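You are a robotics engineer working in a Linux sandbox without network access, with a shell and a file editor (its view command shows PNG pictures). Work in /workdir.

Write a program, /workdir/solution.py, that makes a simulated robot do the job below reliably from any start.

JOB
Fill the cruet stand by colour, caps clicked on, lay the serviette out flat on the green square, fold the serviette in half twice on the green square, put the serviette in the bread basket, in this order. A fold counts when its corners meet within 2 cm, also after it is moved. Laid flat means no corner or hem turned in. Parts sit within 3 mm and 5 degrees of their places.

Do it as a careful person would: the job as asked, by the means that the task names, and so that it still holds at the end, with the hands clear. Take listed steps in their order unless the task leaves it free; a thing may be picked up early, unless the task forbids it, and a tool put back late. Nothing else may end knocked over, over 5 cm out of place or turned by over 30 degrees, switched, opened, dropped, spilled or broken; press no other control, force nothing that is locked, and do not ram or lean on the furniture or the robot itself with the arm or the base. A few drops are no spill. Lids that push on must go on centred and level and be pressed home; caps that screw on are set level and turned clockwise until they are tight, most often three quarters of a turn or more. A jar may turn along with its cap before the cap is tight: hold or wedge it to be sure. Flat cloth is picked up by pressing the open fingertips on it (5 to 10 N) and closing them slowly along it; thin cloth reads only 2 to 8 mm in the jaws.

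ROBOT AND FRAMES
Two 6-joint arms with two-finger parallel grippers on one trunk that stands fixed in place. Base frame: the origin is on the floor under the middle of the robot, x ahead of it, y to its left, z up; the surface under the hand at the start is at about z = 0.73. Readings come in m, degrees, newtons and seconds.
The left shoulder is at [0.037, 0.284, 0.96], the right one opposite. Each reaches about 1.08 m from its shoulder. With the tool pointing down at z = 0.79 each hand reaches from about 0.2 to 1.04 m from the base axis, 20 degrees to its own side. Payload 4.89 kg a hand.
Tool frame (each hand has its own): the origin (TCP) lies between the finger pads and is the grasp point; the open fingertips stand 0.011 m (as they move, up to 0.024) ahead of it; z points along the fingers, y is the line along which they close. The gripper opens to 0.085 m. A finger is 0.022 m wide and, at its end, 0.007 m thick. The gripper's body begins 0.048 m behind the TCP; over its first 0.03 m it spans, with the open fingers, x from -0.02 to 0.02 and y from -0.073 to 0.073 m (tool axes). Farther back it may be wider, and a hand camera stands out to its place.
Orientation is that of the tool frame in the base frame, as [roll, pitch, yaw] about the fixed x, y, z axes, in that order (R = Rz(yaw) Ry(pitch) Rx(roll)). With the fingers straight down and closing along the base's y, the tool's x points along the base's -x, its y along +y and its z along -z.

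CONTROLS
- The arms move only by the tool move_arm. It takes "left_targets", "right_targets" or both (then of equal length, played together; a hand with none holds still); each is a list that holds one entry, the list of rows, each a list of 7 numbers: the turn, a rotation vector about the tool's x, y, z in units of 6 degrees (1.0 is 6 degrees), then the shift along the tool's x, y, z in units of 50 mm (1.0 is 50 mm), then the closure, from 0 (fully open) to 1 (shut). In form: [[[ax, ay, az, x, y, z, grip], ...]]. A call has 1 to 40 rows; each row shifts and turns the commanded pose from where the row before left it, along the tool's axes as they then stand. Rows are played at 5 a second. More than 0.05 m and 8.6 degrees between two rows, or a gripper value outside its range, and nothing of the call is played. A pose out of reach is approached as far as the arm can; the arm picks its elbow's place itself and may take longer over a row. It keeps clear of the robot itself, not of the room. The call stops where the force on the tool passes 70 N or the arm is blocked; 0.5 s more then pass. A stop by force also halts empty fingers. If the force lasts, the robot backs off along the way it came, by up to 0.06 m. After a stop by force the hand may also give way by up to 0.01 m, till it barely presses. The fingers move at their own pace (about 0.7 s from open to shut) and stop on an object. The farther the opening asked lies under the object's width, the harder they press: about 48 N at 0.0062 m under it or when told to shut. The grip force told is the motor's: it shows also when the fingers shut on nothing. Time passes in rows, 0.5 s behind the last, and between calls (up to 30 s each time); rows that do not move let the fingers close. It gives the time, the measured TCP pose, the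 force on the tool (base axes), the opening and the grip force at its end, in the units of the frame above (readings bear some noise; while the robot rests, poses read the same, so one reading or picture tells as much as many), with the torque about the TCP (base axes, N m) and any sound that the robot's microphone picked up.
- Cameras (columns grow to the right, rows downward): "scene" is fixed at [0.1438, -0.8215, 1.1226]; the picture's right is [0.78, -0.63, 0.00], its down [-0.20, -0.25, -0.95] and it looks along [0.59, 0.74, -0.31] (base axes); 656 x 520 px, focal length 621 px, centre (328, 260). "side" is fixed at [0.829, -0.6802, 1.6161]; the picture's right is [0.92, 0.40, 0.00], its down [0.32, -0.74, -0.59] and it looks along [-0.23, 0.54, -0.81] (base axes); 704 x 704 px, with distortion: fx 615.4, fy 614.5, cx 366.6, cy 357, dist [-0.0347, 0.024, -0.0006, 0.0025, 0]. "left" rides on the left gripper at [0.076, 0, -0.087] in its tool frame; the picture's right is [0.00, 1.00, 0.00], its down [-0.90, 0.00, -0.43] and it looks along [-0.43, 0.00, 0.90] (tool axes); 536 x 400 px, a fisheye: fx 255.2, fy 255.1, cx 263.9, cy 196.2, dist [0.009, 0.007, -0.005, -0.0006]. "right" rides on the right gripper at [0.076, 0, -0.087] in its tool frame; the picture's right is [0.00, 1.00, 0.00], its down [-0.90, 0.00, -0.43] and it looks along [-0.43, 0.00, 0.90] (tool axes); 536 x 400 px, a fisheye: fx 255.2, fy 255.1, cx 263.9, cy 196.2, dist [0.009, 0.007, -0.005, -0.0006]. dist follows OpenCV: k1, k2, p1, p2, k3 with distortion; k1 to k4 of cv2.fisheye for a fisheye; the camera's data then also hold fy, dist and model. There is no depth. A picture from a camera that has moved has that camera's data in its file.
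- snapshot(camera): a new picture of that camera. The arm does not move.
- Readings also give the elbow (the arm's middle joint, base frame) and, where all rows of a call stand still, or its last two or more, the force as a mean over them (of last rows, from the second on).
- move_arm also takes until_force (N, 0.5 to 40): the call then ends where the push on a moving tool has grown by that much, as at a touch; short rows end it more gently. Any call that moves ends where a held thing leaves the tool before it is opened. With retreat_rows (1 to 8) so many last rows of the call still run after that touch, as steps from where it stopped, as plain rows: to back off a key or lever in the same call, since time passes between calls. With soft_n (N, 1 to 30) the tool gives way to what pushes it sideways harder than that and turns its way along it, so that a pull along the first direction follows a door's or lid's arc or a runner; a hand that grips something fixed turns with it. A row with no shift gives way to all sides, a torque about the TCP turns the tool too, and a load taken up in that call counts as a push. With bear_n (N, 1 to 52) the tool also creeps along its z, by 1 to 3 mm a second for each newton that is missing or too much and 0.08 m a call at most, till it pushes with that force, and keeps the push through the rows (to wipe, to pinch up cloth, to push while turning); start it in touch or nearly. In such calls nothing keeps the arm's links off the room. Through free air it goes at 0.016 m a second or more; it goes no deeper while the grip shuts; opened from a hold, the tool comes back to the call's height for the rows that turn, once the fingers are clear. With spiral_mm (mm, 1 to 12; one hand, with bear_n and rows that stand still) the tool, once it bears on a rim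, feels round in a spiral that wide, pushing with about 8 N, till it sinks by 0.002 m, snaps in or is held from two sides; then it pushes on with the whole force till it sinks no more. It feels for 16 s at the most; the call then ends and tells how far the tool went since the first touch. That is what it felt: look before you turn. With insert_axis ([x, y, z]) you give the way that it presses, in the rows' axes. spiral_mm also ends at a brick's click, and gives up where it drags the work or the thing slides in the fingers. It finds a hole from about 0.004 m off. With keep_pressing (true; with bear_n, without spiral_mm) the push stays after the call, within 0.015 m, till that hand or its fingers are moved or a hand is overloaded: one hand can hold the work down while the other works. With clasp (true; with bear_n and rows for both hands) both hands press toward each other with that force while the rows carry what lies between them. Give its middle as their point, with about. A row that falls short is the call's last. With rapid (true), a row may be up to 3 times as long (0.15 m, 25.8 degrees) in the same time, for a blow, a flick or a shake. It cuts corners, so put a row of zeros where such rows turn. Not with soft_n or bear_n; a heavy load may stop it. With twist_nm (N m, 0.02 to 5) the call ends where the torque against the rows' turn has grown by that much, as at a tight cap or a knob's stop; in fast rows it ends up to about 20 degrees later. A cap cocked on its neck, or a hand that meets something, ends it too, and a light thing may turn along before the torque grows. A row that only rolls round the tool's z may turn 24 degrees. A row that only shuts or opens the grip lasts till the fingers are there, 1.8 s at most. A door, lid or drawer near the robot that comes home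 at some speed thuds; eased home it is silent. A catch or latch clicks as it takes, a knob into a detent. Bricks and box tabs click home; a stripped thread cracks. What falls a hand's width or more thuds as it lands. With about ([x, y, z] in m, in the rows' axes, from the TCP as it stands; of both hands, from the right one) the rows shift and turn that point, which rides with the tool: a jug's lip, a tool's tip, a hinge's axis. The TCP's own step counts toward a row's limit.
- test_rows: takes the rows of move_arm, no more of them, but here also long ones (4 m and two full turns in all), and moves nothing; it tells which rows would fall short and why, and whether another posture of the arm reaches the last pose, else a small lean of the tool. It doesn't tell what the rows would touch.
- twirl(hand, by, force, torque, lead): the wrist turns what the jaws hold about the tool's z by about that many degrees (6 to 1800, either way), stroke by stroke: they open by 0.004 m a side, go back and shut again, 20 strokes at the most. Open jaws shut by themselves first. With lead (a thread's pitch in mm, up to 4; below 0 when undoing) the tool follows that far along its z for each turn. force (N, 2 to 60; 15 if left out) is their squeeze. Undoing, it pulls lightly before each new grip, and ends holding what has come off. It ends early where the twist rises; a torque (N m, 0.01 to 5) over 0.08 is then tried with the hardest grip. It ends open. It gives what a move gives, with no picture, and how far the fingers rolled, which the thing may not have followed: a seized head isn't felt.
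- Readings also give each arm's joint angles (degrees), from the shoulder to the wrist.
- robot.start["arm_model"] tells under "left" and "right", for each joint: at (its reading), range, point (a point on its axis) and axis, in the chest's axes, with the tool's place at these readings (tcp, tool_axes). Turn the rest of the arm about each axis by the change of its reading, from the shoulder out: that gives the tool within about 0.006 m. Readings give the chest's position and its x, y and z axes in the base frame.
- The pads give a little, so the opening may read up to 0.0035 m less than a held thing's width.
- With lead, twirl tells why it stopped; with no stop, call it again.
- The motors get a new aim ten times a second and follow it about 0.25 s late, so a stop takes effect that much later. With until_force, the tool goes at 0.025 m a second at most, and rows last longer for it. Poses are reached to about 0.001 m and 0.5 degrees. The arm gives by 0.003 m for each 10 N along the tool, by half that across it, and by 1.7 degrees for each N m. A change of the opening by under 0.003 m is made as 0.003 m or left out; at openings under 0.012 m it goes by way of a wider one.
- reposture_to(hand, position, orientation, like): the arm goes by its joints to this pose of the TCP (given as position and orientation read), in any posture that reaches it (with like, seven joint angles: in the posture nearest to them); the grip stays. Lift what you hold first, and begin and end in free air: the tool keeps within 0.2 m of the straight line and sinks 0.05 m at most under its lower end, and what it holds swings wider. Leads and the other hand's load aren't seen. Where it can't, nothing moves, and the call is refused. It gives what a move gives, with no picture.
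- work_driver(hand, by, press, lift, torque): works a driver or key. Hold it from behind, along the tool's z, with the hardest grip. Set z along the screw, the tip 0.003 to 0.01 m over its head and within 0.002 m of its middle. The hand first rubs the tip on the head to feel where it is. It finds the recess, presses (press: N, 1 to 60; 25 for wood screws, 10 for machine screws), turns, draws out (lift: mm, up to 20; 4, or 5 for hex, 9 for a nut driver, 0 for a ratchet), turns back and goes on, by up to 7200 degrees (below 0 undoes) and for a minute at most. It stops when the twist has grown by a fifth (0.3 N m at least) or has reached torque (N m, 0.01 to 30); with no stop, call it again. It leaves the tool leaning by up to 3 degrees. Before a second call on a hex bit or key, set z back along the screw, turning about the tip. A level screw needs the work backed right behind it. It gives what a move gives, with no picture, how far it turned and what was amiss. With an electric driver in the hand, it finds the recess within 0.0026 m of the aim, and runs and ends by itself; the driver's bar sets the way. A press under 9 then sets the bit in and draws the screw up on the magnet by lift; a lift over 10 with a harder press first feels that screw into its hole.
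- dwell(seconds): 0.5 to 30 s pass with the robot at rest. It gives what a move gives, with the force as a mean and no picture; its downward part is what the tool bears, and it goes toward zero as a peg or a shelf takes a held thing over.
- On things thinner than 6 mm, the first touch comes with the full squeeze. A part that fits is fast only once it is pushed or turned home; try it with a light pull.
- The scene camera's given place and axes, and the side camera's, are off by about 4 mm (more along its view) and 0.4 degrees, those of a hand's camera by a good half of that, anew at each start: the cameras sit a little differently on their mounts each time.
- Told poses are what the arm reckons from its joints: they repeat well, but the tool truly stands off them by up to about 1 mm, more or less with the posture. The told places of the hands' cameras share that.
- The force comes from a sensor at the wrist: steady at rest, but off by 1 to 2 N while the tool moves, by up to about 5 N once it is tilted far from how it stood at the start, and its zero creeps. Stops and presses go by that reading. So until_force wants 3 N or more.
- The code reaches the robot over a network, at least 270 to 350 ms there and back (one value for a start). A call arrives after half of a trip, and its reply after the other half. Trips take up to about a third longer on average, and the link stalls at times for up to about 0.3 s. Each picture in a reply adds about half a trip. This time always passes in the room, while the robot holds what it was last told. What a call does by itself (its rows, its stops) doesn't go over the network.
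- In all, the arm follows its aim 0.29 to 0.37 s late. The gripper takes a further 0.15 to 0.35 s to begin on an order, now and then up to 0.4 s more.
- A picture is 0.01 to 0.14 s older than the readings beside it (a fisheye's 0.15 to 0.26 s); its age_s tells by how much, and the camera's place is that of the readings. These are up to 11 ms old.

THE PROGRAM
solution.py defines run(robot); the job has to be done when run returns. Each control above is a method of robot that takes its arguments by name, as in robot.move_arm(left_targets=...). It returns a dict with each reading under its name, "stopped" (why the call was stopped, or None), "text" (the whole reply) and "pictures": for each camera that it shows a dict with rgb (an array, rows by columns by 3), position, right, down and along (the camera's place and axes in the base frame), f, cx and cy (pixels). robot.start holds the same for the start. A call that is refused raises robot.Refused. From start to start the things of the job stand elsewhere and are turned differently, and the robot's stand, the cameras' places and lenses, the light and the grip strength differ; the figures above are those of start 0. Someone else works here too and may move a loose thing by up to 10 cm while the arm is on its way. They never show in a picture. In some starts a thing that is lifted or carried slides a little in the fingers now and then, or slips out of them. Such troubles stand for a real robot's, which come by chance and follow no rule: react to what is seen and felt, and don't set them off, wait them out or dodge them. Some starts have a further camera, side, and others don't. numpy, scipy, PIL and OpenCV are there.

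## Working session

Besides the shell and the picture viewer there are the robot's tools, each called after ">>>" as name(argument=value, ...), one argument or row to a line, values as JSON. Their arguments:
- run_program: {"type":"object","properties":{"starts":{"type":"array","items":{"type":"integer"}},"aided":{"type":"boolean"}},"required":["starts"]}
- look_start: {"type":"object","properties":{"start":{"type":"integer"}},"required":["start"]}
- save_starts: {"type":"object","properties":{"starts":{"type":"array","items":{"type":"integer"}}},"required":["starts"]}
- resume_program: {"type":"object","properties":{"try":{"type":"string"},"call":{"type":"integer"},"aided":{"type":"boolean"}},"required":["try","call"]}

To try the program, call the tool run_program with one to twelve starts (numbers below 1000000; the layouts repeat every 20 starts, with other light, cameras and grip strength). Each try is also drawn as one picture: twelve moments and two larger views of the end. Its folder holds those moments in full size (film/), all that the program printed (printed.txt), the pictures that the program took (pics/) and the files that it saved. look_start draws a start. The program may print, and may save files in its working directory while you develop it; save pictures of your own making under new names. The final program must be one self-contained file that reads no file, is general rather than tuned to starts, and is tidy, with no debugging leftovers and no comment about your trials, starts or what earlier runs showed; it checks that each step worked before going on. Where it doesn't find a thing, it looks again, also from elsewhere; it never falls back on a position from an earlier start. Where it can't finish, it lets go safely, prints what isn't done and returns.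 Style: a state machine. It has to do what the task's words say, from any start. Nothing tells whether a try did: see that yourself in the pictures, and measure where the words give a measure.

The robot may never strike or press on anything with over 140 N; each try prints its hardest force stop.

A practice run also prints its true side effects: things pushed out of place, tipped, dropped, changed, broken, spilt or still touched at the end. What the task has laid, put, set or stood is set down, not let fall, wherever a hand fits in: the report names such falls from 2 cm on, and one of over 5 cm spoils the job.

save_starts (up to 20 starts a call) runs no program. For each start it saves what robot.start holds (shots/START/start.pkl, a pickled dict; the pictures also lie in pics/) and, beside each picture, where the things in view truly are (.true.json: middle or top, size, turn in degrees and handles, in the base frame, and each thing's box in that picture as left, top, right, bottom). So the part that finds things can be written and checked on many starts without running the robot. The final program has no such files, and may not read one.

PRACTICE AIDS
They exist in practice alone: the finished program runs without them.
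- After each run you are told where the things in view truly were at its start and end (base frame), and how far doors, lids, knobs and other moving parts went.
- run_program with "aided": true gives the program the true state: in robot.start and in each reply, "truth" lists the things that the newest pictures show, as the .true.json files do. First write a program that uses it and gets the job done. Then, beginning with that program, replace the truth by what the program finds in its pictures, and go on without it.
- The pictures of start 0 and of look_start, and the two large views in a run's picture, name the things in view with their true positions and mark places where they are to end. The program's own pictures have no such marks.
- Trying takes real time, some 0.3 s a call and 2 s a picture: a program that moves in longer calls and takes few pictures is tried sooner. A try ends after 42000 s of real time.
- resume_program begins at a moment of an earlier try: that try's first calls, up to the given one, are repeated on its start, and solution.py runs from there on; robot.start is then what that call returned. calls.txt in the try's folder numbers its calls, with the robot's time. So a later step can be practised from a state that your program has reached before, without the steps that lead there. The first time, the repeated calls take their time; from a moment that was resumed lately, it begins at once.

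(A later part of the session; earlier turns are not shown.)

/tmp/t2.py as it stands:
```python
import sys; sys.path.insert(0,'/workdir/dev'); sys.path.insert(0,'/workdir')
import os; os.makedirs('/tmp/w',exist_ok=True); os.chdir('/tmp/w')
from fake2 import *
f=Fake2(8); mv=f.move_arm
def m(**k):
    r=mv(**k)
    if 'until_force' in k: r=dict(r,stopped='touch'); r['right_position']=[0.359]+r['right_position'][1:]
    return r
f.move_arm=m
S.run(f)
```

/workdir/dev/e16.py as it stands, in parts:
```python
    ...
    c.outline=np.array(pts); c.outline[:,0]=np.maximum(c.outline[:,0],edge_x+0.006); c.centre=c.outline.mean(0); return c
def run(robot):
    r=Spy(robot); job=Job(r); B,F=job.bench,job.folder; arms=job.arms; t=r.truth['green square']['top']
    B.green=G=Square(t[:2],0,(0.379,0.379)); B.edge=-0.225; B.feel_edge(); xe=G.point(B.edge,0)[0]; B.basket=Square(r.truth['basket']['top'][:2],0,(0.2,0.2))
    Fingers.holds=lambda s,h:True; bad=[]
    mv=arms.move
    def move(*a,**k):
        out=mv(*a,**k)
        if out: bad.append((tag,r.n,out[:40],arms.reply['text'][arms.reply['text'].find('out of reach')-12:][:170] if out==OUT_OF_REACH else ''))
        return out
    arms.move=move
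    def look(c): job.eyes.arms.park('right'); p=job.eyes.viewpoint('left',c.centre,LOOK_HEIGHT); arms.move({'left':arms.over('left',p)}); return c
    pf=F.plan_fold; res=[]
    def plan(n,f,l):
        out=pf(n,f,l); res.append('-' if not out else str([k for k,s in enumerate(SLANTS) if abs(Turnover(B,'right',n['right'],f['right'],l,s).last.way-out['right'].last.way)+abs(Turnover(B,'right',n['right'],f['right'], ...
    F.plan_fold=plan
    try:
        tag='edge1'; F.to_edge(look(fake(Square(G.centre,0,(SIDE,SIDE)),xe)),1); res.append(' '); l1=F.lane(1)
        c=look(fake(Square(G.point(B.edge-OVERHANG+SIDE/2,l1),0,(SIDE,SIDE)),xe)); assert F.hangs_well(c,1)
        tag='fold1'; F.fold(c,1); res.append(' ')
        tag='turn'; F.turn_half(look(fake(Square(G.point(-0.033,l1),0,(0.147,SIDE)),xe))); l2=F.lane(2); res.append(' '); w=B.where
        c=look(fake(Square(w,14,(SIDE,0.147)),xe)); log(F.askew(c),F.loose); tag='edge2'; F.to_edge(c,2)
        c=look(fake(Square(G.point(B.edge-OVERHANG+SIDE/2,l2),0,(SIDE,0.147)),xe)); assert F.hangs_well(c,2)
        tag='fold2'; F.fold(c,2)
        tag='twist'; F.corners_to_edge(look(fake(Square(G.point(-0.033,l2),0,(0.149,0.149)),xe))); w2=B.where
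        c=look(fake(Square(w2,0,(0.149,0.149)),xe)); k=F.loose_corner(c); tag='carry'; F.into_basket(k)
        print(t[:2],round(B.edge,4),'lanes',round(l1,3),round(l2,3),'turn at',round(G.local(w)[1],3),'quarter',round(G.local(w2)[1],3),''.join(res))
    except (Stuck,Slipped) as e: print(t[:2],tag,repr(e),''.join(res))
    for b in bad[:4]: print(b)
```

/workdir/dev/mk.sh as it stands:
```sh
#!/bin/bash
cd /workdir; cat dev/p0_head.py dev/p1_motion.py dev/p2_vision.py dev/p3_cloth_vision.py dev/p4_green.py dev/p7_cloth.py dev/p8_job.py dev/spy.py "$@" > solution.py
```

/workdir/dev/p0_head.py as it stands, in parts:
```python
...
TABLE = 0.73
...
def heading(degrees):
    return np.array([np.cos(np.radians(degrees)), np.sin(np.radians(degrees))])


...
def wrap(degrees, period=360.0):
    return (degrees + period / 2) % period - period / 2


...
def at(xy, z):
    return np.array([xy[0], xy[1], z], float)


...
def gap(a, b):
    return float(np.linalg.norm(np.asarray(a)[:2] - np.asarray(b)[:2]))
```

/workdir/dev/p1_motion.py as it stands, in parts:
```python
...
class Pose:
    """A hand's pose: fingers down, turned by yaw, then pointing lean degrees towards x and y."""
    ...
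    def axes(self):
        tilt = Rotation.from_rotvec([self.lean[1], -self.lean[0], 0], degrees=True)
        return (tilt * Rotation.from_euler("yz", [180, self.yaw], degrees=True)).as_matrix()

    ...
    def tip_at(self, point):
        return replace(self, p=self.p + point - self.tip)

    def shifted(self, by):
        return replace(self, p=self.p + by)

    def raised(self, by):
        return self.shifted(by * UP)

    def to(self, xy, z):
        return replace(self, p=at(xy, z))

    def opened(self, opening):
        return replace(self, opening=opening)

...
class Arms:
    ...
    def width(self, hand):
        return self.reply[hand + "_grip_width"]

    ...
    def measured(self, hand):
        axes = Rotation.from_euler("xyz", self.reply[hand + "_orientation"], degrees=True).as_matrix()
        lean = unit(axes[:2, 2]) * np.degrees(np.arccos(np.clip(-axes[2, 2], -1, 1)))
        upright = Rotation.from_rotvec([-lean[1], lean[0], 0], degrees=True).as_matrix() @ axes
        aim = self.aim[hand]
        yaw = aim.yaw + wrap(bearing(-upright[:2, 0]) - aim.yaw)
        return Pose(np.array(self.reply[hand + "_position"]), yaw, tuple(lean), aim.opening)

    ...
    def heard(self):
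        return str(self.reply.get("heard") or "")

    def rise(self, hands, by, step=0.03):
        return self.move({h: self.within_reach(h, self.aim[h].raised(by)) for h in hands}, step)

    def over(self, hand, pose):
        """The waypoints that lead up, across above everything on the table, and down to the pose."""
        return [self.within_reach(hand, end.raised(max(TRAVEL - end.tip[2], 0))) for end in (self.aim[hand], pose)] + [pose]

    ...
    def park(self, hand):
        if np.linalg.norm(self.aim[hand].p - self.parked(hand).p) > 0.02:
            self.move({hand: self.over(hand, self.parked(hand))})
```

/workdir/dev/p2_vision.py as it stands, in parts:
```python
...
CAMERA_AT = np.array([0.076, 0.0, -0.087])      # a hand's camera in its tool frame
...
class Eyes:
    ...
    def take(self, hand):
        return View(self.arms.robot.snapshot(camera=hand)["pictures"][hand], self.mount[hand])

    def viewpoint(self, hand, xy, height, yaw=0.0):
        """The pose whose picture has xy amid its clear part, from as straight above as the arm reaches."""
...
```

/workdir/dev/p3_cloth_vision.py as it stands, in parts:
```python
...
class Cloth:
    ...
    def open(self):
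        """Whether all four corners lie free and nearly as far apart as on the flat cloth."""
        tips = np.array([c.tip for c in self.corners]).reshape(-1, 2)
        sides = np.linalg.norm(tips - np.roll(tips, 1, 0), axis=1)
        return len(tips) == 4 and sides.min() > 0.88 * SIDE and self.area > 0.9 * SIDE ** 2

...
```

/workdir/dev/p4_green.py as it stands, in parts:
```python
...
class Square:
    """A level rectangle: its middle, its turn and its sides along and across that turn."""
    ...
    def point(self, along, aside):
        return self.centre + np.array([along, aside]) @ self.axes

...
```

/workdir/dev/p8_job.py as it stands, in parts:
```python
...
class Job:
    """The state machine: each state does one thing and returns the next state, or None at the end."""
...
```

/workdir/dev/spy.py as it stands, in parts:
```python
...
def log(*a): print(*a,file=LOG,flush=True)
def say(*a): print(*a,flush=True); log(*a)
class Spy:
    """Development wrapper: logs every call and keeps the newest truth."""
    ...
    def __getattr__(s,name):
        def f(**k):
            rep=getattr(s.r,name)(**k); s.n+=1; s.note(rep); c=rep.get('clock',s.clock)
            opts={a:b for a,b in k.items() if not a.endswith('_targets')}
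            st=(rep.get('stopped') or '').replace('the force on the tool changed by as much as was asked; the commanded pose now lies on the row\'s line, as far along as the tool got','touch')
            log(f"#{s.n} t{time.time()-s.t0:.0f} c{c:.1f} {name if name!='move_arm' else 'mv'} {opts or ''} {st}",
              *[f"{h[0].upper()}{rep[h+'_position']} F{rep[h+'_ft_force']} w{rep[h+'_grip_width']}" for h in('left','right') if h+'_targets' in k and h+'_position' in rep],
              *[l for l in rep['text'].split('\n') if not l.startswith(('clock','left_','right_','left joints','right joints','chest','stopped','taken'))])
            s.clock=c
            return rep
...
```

View /tmp/a.png

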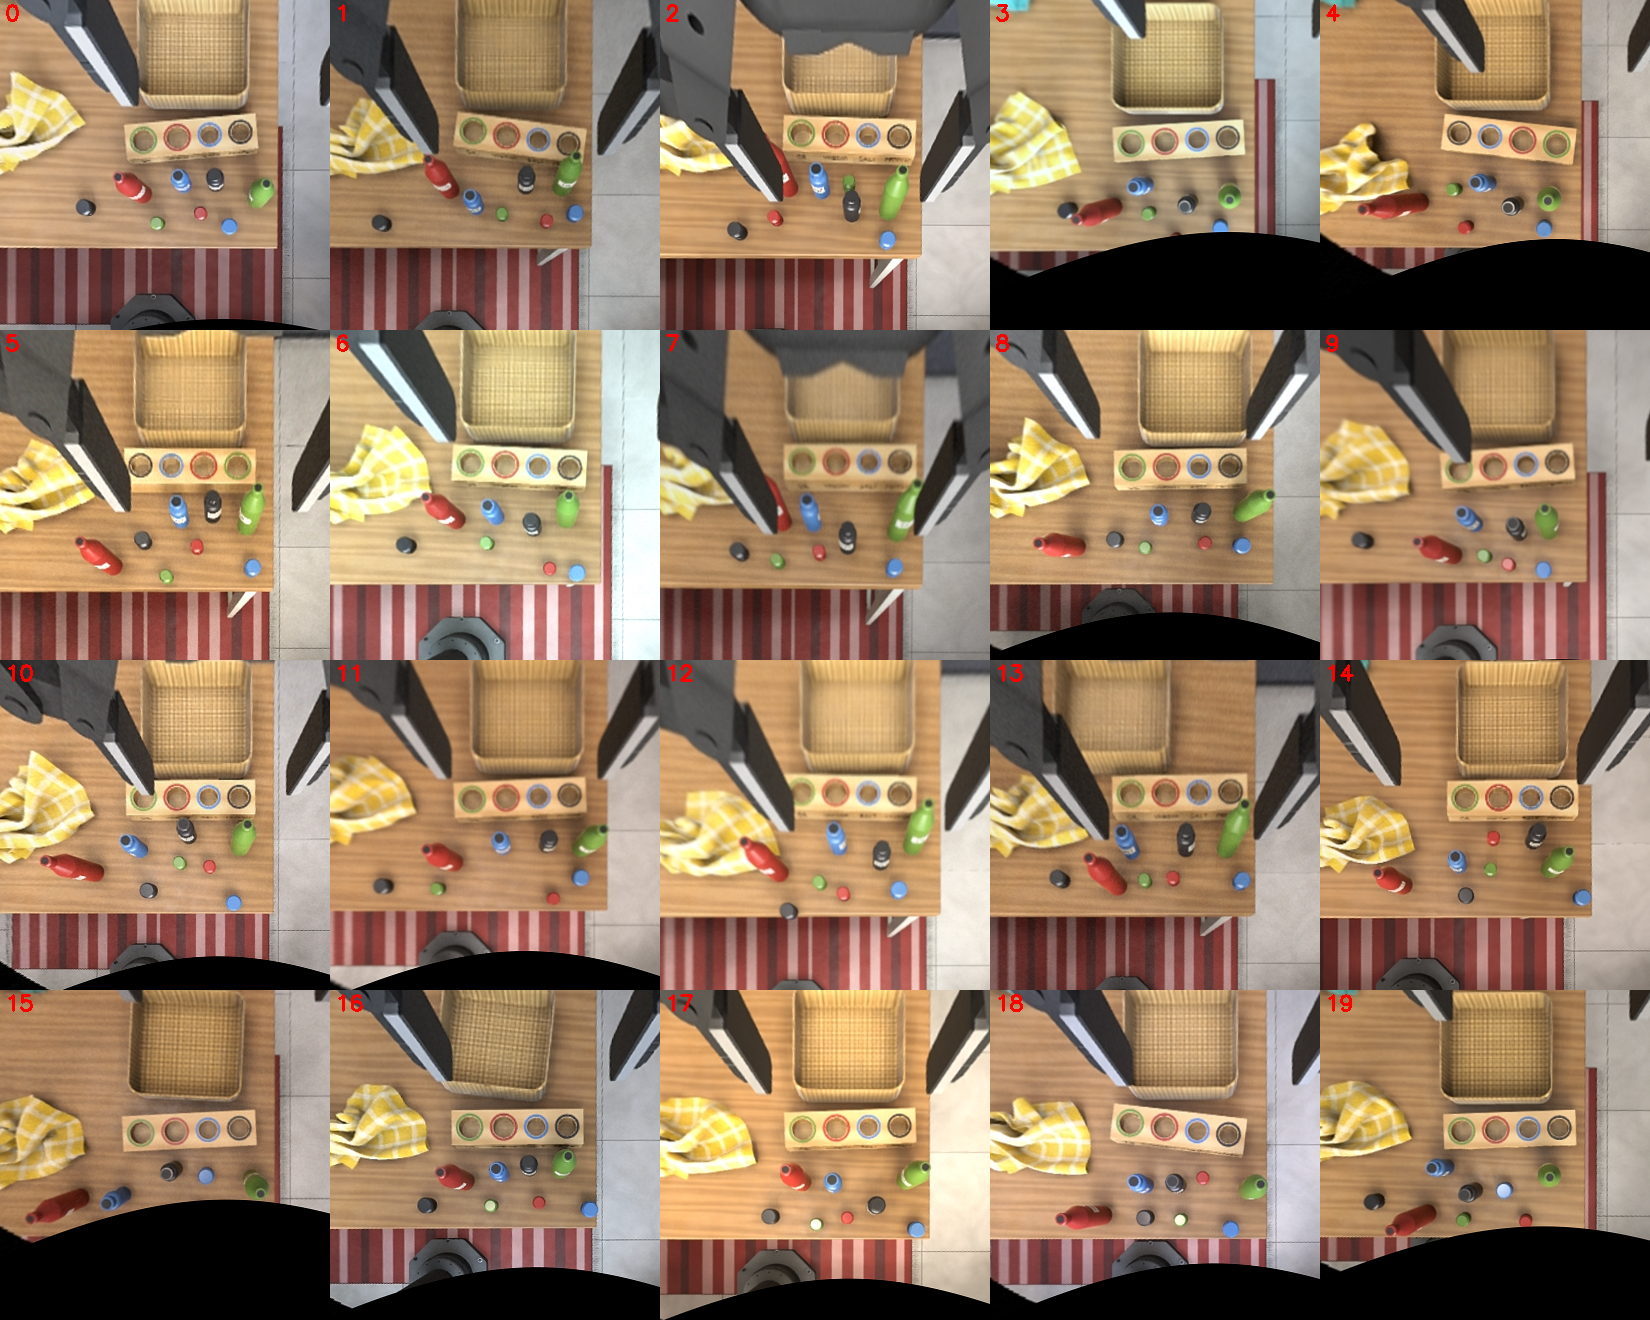

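```bash
cd /workdir; cat > dev/p5a_parts.py <<'EOF'
# ---------------------------------------------------------------- the cruets, their caps and their stand

KINDS = ("oil", "vinegar", "salt", "pepper")
HOLES = dict(zip(KINDS, (-0.093, -0.027, 0.036, 0.096)))    # along the stand from its middle
STAND = (0.256, 0.068)
STAND_TOP, SEAT = 0.024, 0.008      # heights of the stand's top and of its holes' floors
CAP_OVERLAP = 0.009                 # a cap that is home reaches so far down the neck


@dataclass(frozen=True)
class Part:
    """A cruet or a cap: its radii at heights over its foot, and the TCP's height over the foot when it is held."""
    kind: str
    name: str
    profile: tuple
    grip: float

    @property
    def radius(self):
        return self.profile[0][0]

    @property
    def height(self):
        return self.profile[-1][1]

    def __str__(self):
        return f"{self.kind} {self.name}"


TALL = ((0.02, 0), (0.02, 0.068), (0.009, 0.09), (0.009, 0.1)), 0.064
SHORT = ((0.017, 0), (0.017, 0.04), (0.012, 0.045), (0.012, 0.055)), 0.046
CRUETS = {kind: Part(kind, "cruet", *shape) for kind, shape in zip(KINDS, (TALL, TALL, SHORT, SHORT))}
CAPS = {kind: Part(kind, "cap", ((radius, 0), (radius, 0.018)), 0.0275) for kind, radius in zip(KINDS, (0.013, 0.013, 0.016, 0.016))}


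EOF
cat > dev/e17.py <<'EOF'
import json
H='right'
def posts(places,stand,but=None):
    out=[(*stand.point(u,0),0.036,STAND_TOP) for u in np.linspace(-0.1,0.1,9)]
    for part,(x,y,foot) in places.items():
        if part!=but: out+=[(x,y,r,foot+h+(0.012 if h==0.068 else 0)) for r,h in part.profile[1::2]]
    return np.array(out)
def clearance(P,xy,z,yaw,opening):
    local=(P[:,:2]-xy)@np.array([-heading(yaw),heading(yaw+90)]).T; best=1
    for cx,hx,hy,low in((0,0.011,opening/2+0.01,-0.024),(0,0.015,opening/2+0.025,0.012),(0,0.02,0.073,0.045),(0,0.04,0.073,0.075),(0.06,0.035,0.018,0.066)):
        d=np.linalg.norm((np.abs(local-[cx,0])-[hx,hy]).clip(0),axis=1)-P[:,2]; best=min(best,d[P[:,3]>z+low-0.004].min(initial=1))
    return best
def clear_height(P,a,b,radius):
    s=np.clip((P[:,:2]-a)@(b-a)/max((b-a)@(b-a),1e-9),0,1); d=np.linalg.norm(P[:,:2]-a-s[:,None]*(b-a),axis=1)-P[:,2]
    return P[d<radius+0.02,3].max(initial=0)+0.012
def cruets(r,arms,eyes):
    T=r.truth; shown=[]
    def pic(tag,part=None):
        v=eyes.take(H); shown.append(dict(n=r.n,tag=tag,part=str(part),truth={k:{a:t[a] for a in('centre','yaw','tilt','foot_top_z') if a in t} for k,t in T.items() if 'cruet' in k or 'cap' in k},fresh=[t['name'] for t in r.last.get('truth') or []])); json.dump(shown,open('shown.json','w'))
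    def view(xy,height,yaw,tag,part=None):
        p=eyes.viewpoint(H,np.array(xy),height,yaw); arms.move({H:arms.over(H,p)+[p]}); pic(tag,part)
    def above(xy,height,yaw,tag,part=None):
        p=Pose(np.zeros(3),yaw,opening=0.06); p=p.shifted(at(xy,TABLE+height)-p.axes@CAMERA_AT); p=p.shifted(at(0.008*-heading(yaw),0)); arms.move({H:arms.over(H,p)+[p]}); pic(tag,part)
    getstand=lambda:Square(T['cruet stand']['centre'][:2],T['cruet stand']['yaw'],STAND)
    g=np.array(T['green square']['top'][:2]) if 'green square' in T else np.array([0.65,0.25])
    arms.park('left'); view(g+[-0.1,-0.62],0.40,0,'over'); st=getstand()
    for h,y in((0.24,0),(0.22,90),(0.30,0),(0.22,-90)): view(st.centre,h,y,'stand')
    parts=list(CRUETS.values())+list(CAPS.values()); get=lambda:{p:(*T[str(p)]['centre'][:2],T[str(p)]['foot_top_z'][0]-TABLE) for p in parts if str(p) in T}
    first=get()
    for part in parts:
        places=get(); st=getstand(); P=posts(places,st,part); xy=np.array(places[part][:2]); op=2*part.radius+0.016; yaw2=wrap(st.turn)
        yaw=max(np.arange(-120,121,10),key=lambda y:min(clearance(P,xy,part.grip,y,op),0.015)-abs(y-yaw2)*2e-5); cl=clearance(P,xy,part.grip,yaw,op)
        above(xy,0.255,yaw,'above',part); xy=np.array(get()[part][:2])
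        if part in first and gap(xy,first[part])>0.004: say('MOVED',part,np.round(xy-first[part][:2],3),'now' if gap(xy,places[part])>0.004 else 'earlier'); above(xy,0.255,yaw,'above',part)
        if T[str(part)]['tilt']>20: say('LYING',part,T[str(part)]); continue
        grip=Pose(at(xy,TABLE+part.grip),yaw,opening=op)
        arms.move({H:[grip.to(xy,arms.aim[H].p[2]),grip.raised(part.height-part.grip+0.035)]}); pic('pre',part)
        if gap(get()[part],xy)>0.004: say('MOVED late',part,np.round(np.array(get()[part][:2])-xy,3)); xy=np.array(get()[part][:2]); above(xy,0.255,yaw,'above',part); grip=grip.to(xy,grip.p[2]); arms.move({H:[grip.to(xy,arms.aim[H].p[2]),grip.raised(part.height-part.grip+0.035)]})
        if arms.move({H:grip},0.01,until_force=8): say('HIT',part,arms.aim[H].p,cl); arms.rise([H],0.1); continue
        arms.move({H:grip.opened(0)}); w=arms.width(H); grip=grip.opened(0)
        goal=lambda:(getstand().point(HOLES[part.kind],0) if part.name=='cruet' else np.array(T[part.kind+' cruet']['centre'][:2]))
        rim=STAND_TOP if part.name=='cruet' else SEAT+CRUETS[part.kind].height; seat=SEAT if part.name=='cruet' else rim-CAP_OVERLAP
        hover=goal()+0.066*heading(st.turn); z=max(clear_height(P,xy,hover,part.radius),rim+0.012); z2=max(clear_height(P,hover,hover,0.0),rim+0.012)
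        held=lambda q,foot,y=yaw2:Pose(at(q,TABLE+foot+part.grip),y,opening=0)
        s1=arms.move({H:[held(xy,z,yaw),held(hover,z),held(hover,z2),held(hover,z2)]},0.03); pic('hover',part); t=T[str(part)]; now=arms.measured(H).p
        off=np.round((np.array([*t['centre'][:2],t['foot_top_z'][0]+part.grip])-now)*1e3); 
        if s1 or abs(arms.width(H)-w)>0.002 or abs(off).max()>2 or t['tilt']>1: say('SLIP',part,s1,arms.width(H),off,t['tilt'],t['foot_top_z'],arms.heard())
        if arms.width(H)<0.01: arms.move({H:arms.aim[H].opened(op).raised(0.05)}); view(xy*0.5+hover*0.5,0.3,0,'lost',part); say('   ',T[str(part)]); continue
        q=goal(); arms.move({H:[held(q,z2),held(q,rim+0.005)]},0.02); pic('rim',part)
        arms.move({H:held(q,seat-0.004)},0.003,until_force=5); z3=arms.measured(H).p[2]-TABLE-part.grip-seat; sp=''
        if z3>0.006: arms.move({H:arms.aim[H]},rows=3,bear_n=10,spiral_mm=4); sp='spiral %.4f'%(arms.measured(H).p[2]-TABLE-part.grip-seat)
        if part.name=='cap': arms.move({H:arms.aim[H]},rows=8,bear_n=30); sp+=' %s %.4f'%(arms.heard(),arms.measured(H).p[2]-TABLE-part.grip-seat)
        arms.aim[H]=arms.measured(H); arms.move({H:arms.aim[H].opened(op)}); arms.rise([H],0.035 if part.name=='cap' else 0.07)
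        if part.name=='cap':
            tip=Pose(np.zeros(3),yaw2,opening=0).tip_at(at(q,TABLE+seat+0.018)); arms.move({H:tip.raised(0.012)}); arms.move({H:tip.raised(-0.004)},0.003,until_force=5); sp+=' top %.4f'%(arms.measured(H).p[2]-tip.p[2])
            arms.move({H:arms.aim[H]},rows=6,bear_n=50); sp+=' %s %.4f'%(arms.heard(),arms.measured(H).p[2]-tip.p[2]); arms.rise([H],0.03)
        above(q,0.255,yaw2,'after',part); t=T[str(part)]
        log('DONE',part,'cl %.3f yaw %d z %.3f w %.4f contact %.4f'%(cl,yaw,z,w,z3),sp,np.round((t['centre'][:2]-q)*1e3),t['foot_top_z'],t['tilt'])
    view(getstand().centre,0.3,0,'end')
_dry=run
def run(robot):
    r=Spy(robot); job=Job(r); cruets(r,job.arms,job.eyes); _dry(r,job)
EOF
sed -i 's/^def run(robot):$/def run(r,job):/; s/r=Spy(robot); job=Job(r); B,F=job.bench,job.folder; arms=job.arms; t=/B,F=job.bench,job.folder; arms=job.arms; job.eyes.look("left",np.array([0.65,0.25]),0.44); t=/' dev/e16.py
sed -i 's/rep=getattr(s.r,name)(\*\*k); s.n+=1;/rep=getattr(s.r,name)(**k); s.last=rep; s.n+=1;/' dev/spy.py
dev/mk.sh dev/p5a_parts.py dev/e16.py dev/e17.py; python3 /tmp/t2.py 2>&1 | tail -5 | cut -c1-200; grep DONE /tmp/w/log.txt | cut -c1-150
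```

```text
HIT oil cap [ 0.359  -0.274   0.7575] 0.016144008691958957
HIT vinegar cap [ 0.359  -0.394   0.7575] 0.015920872566642597
HIT salt cap [ 0.359  -0.468   0.7575] 0.018488584171641925
HIT pepper cap [ 0.359  -0.213   0.7575] 0.015014083110323958
[0.6, 0.3] -0.23 lanes 0.0 0.0 turn at -0.0 quarter 0.0 0000000 0 00000000000000 0
```

```bash
cd /workdir; sed -i "s/if 'until_force' in k: r=/if k.get('until_force')==4: r=/" /tmp/t2.py; python3 /tmp/t2.py 2>&1 | tail -3 | cut -c1-200; grep DONE /tmp/w/log.txt | cut -c1-150 | tail -3
```

```text
SLIP pepper cap None 0.0016 [ -50.  236. -112.] 0 [0.73, 0.748] 
    {'name': 'pepper cap', 'centre': [0.462, -0.213, 0.739], 'size': [0.032, 0.032, 0.018], 'yaw': 8.0, 'tilt': 0, 'foot_top_z': [0.73, 0.748], 'box': [88, 73, 113, 97]}
[0.6, 0.3] -0.23 lanes 0.0 0.0 turn at -0.0 quarter 0.0 0000000 0 00000000000000 0
```

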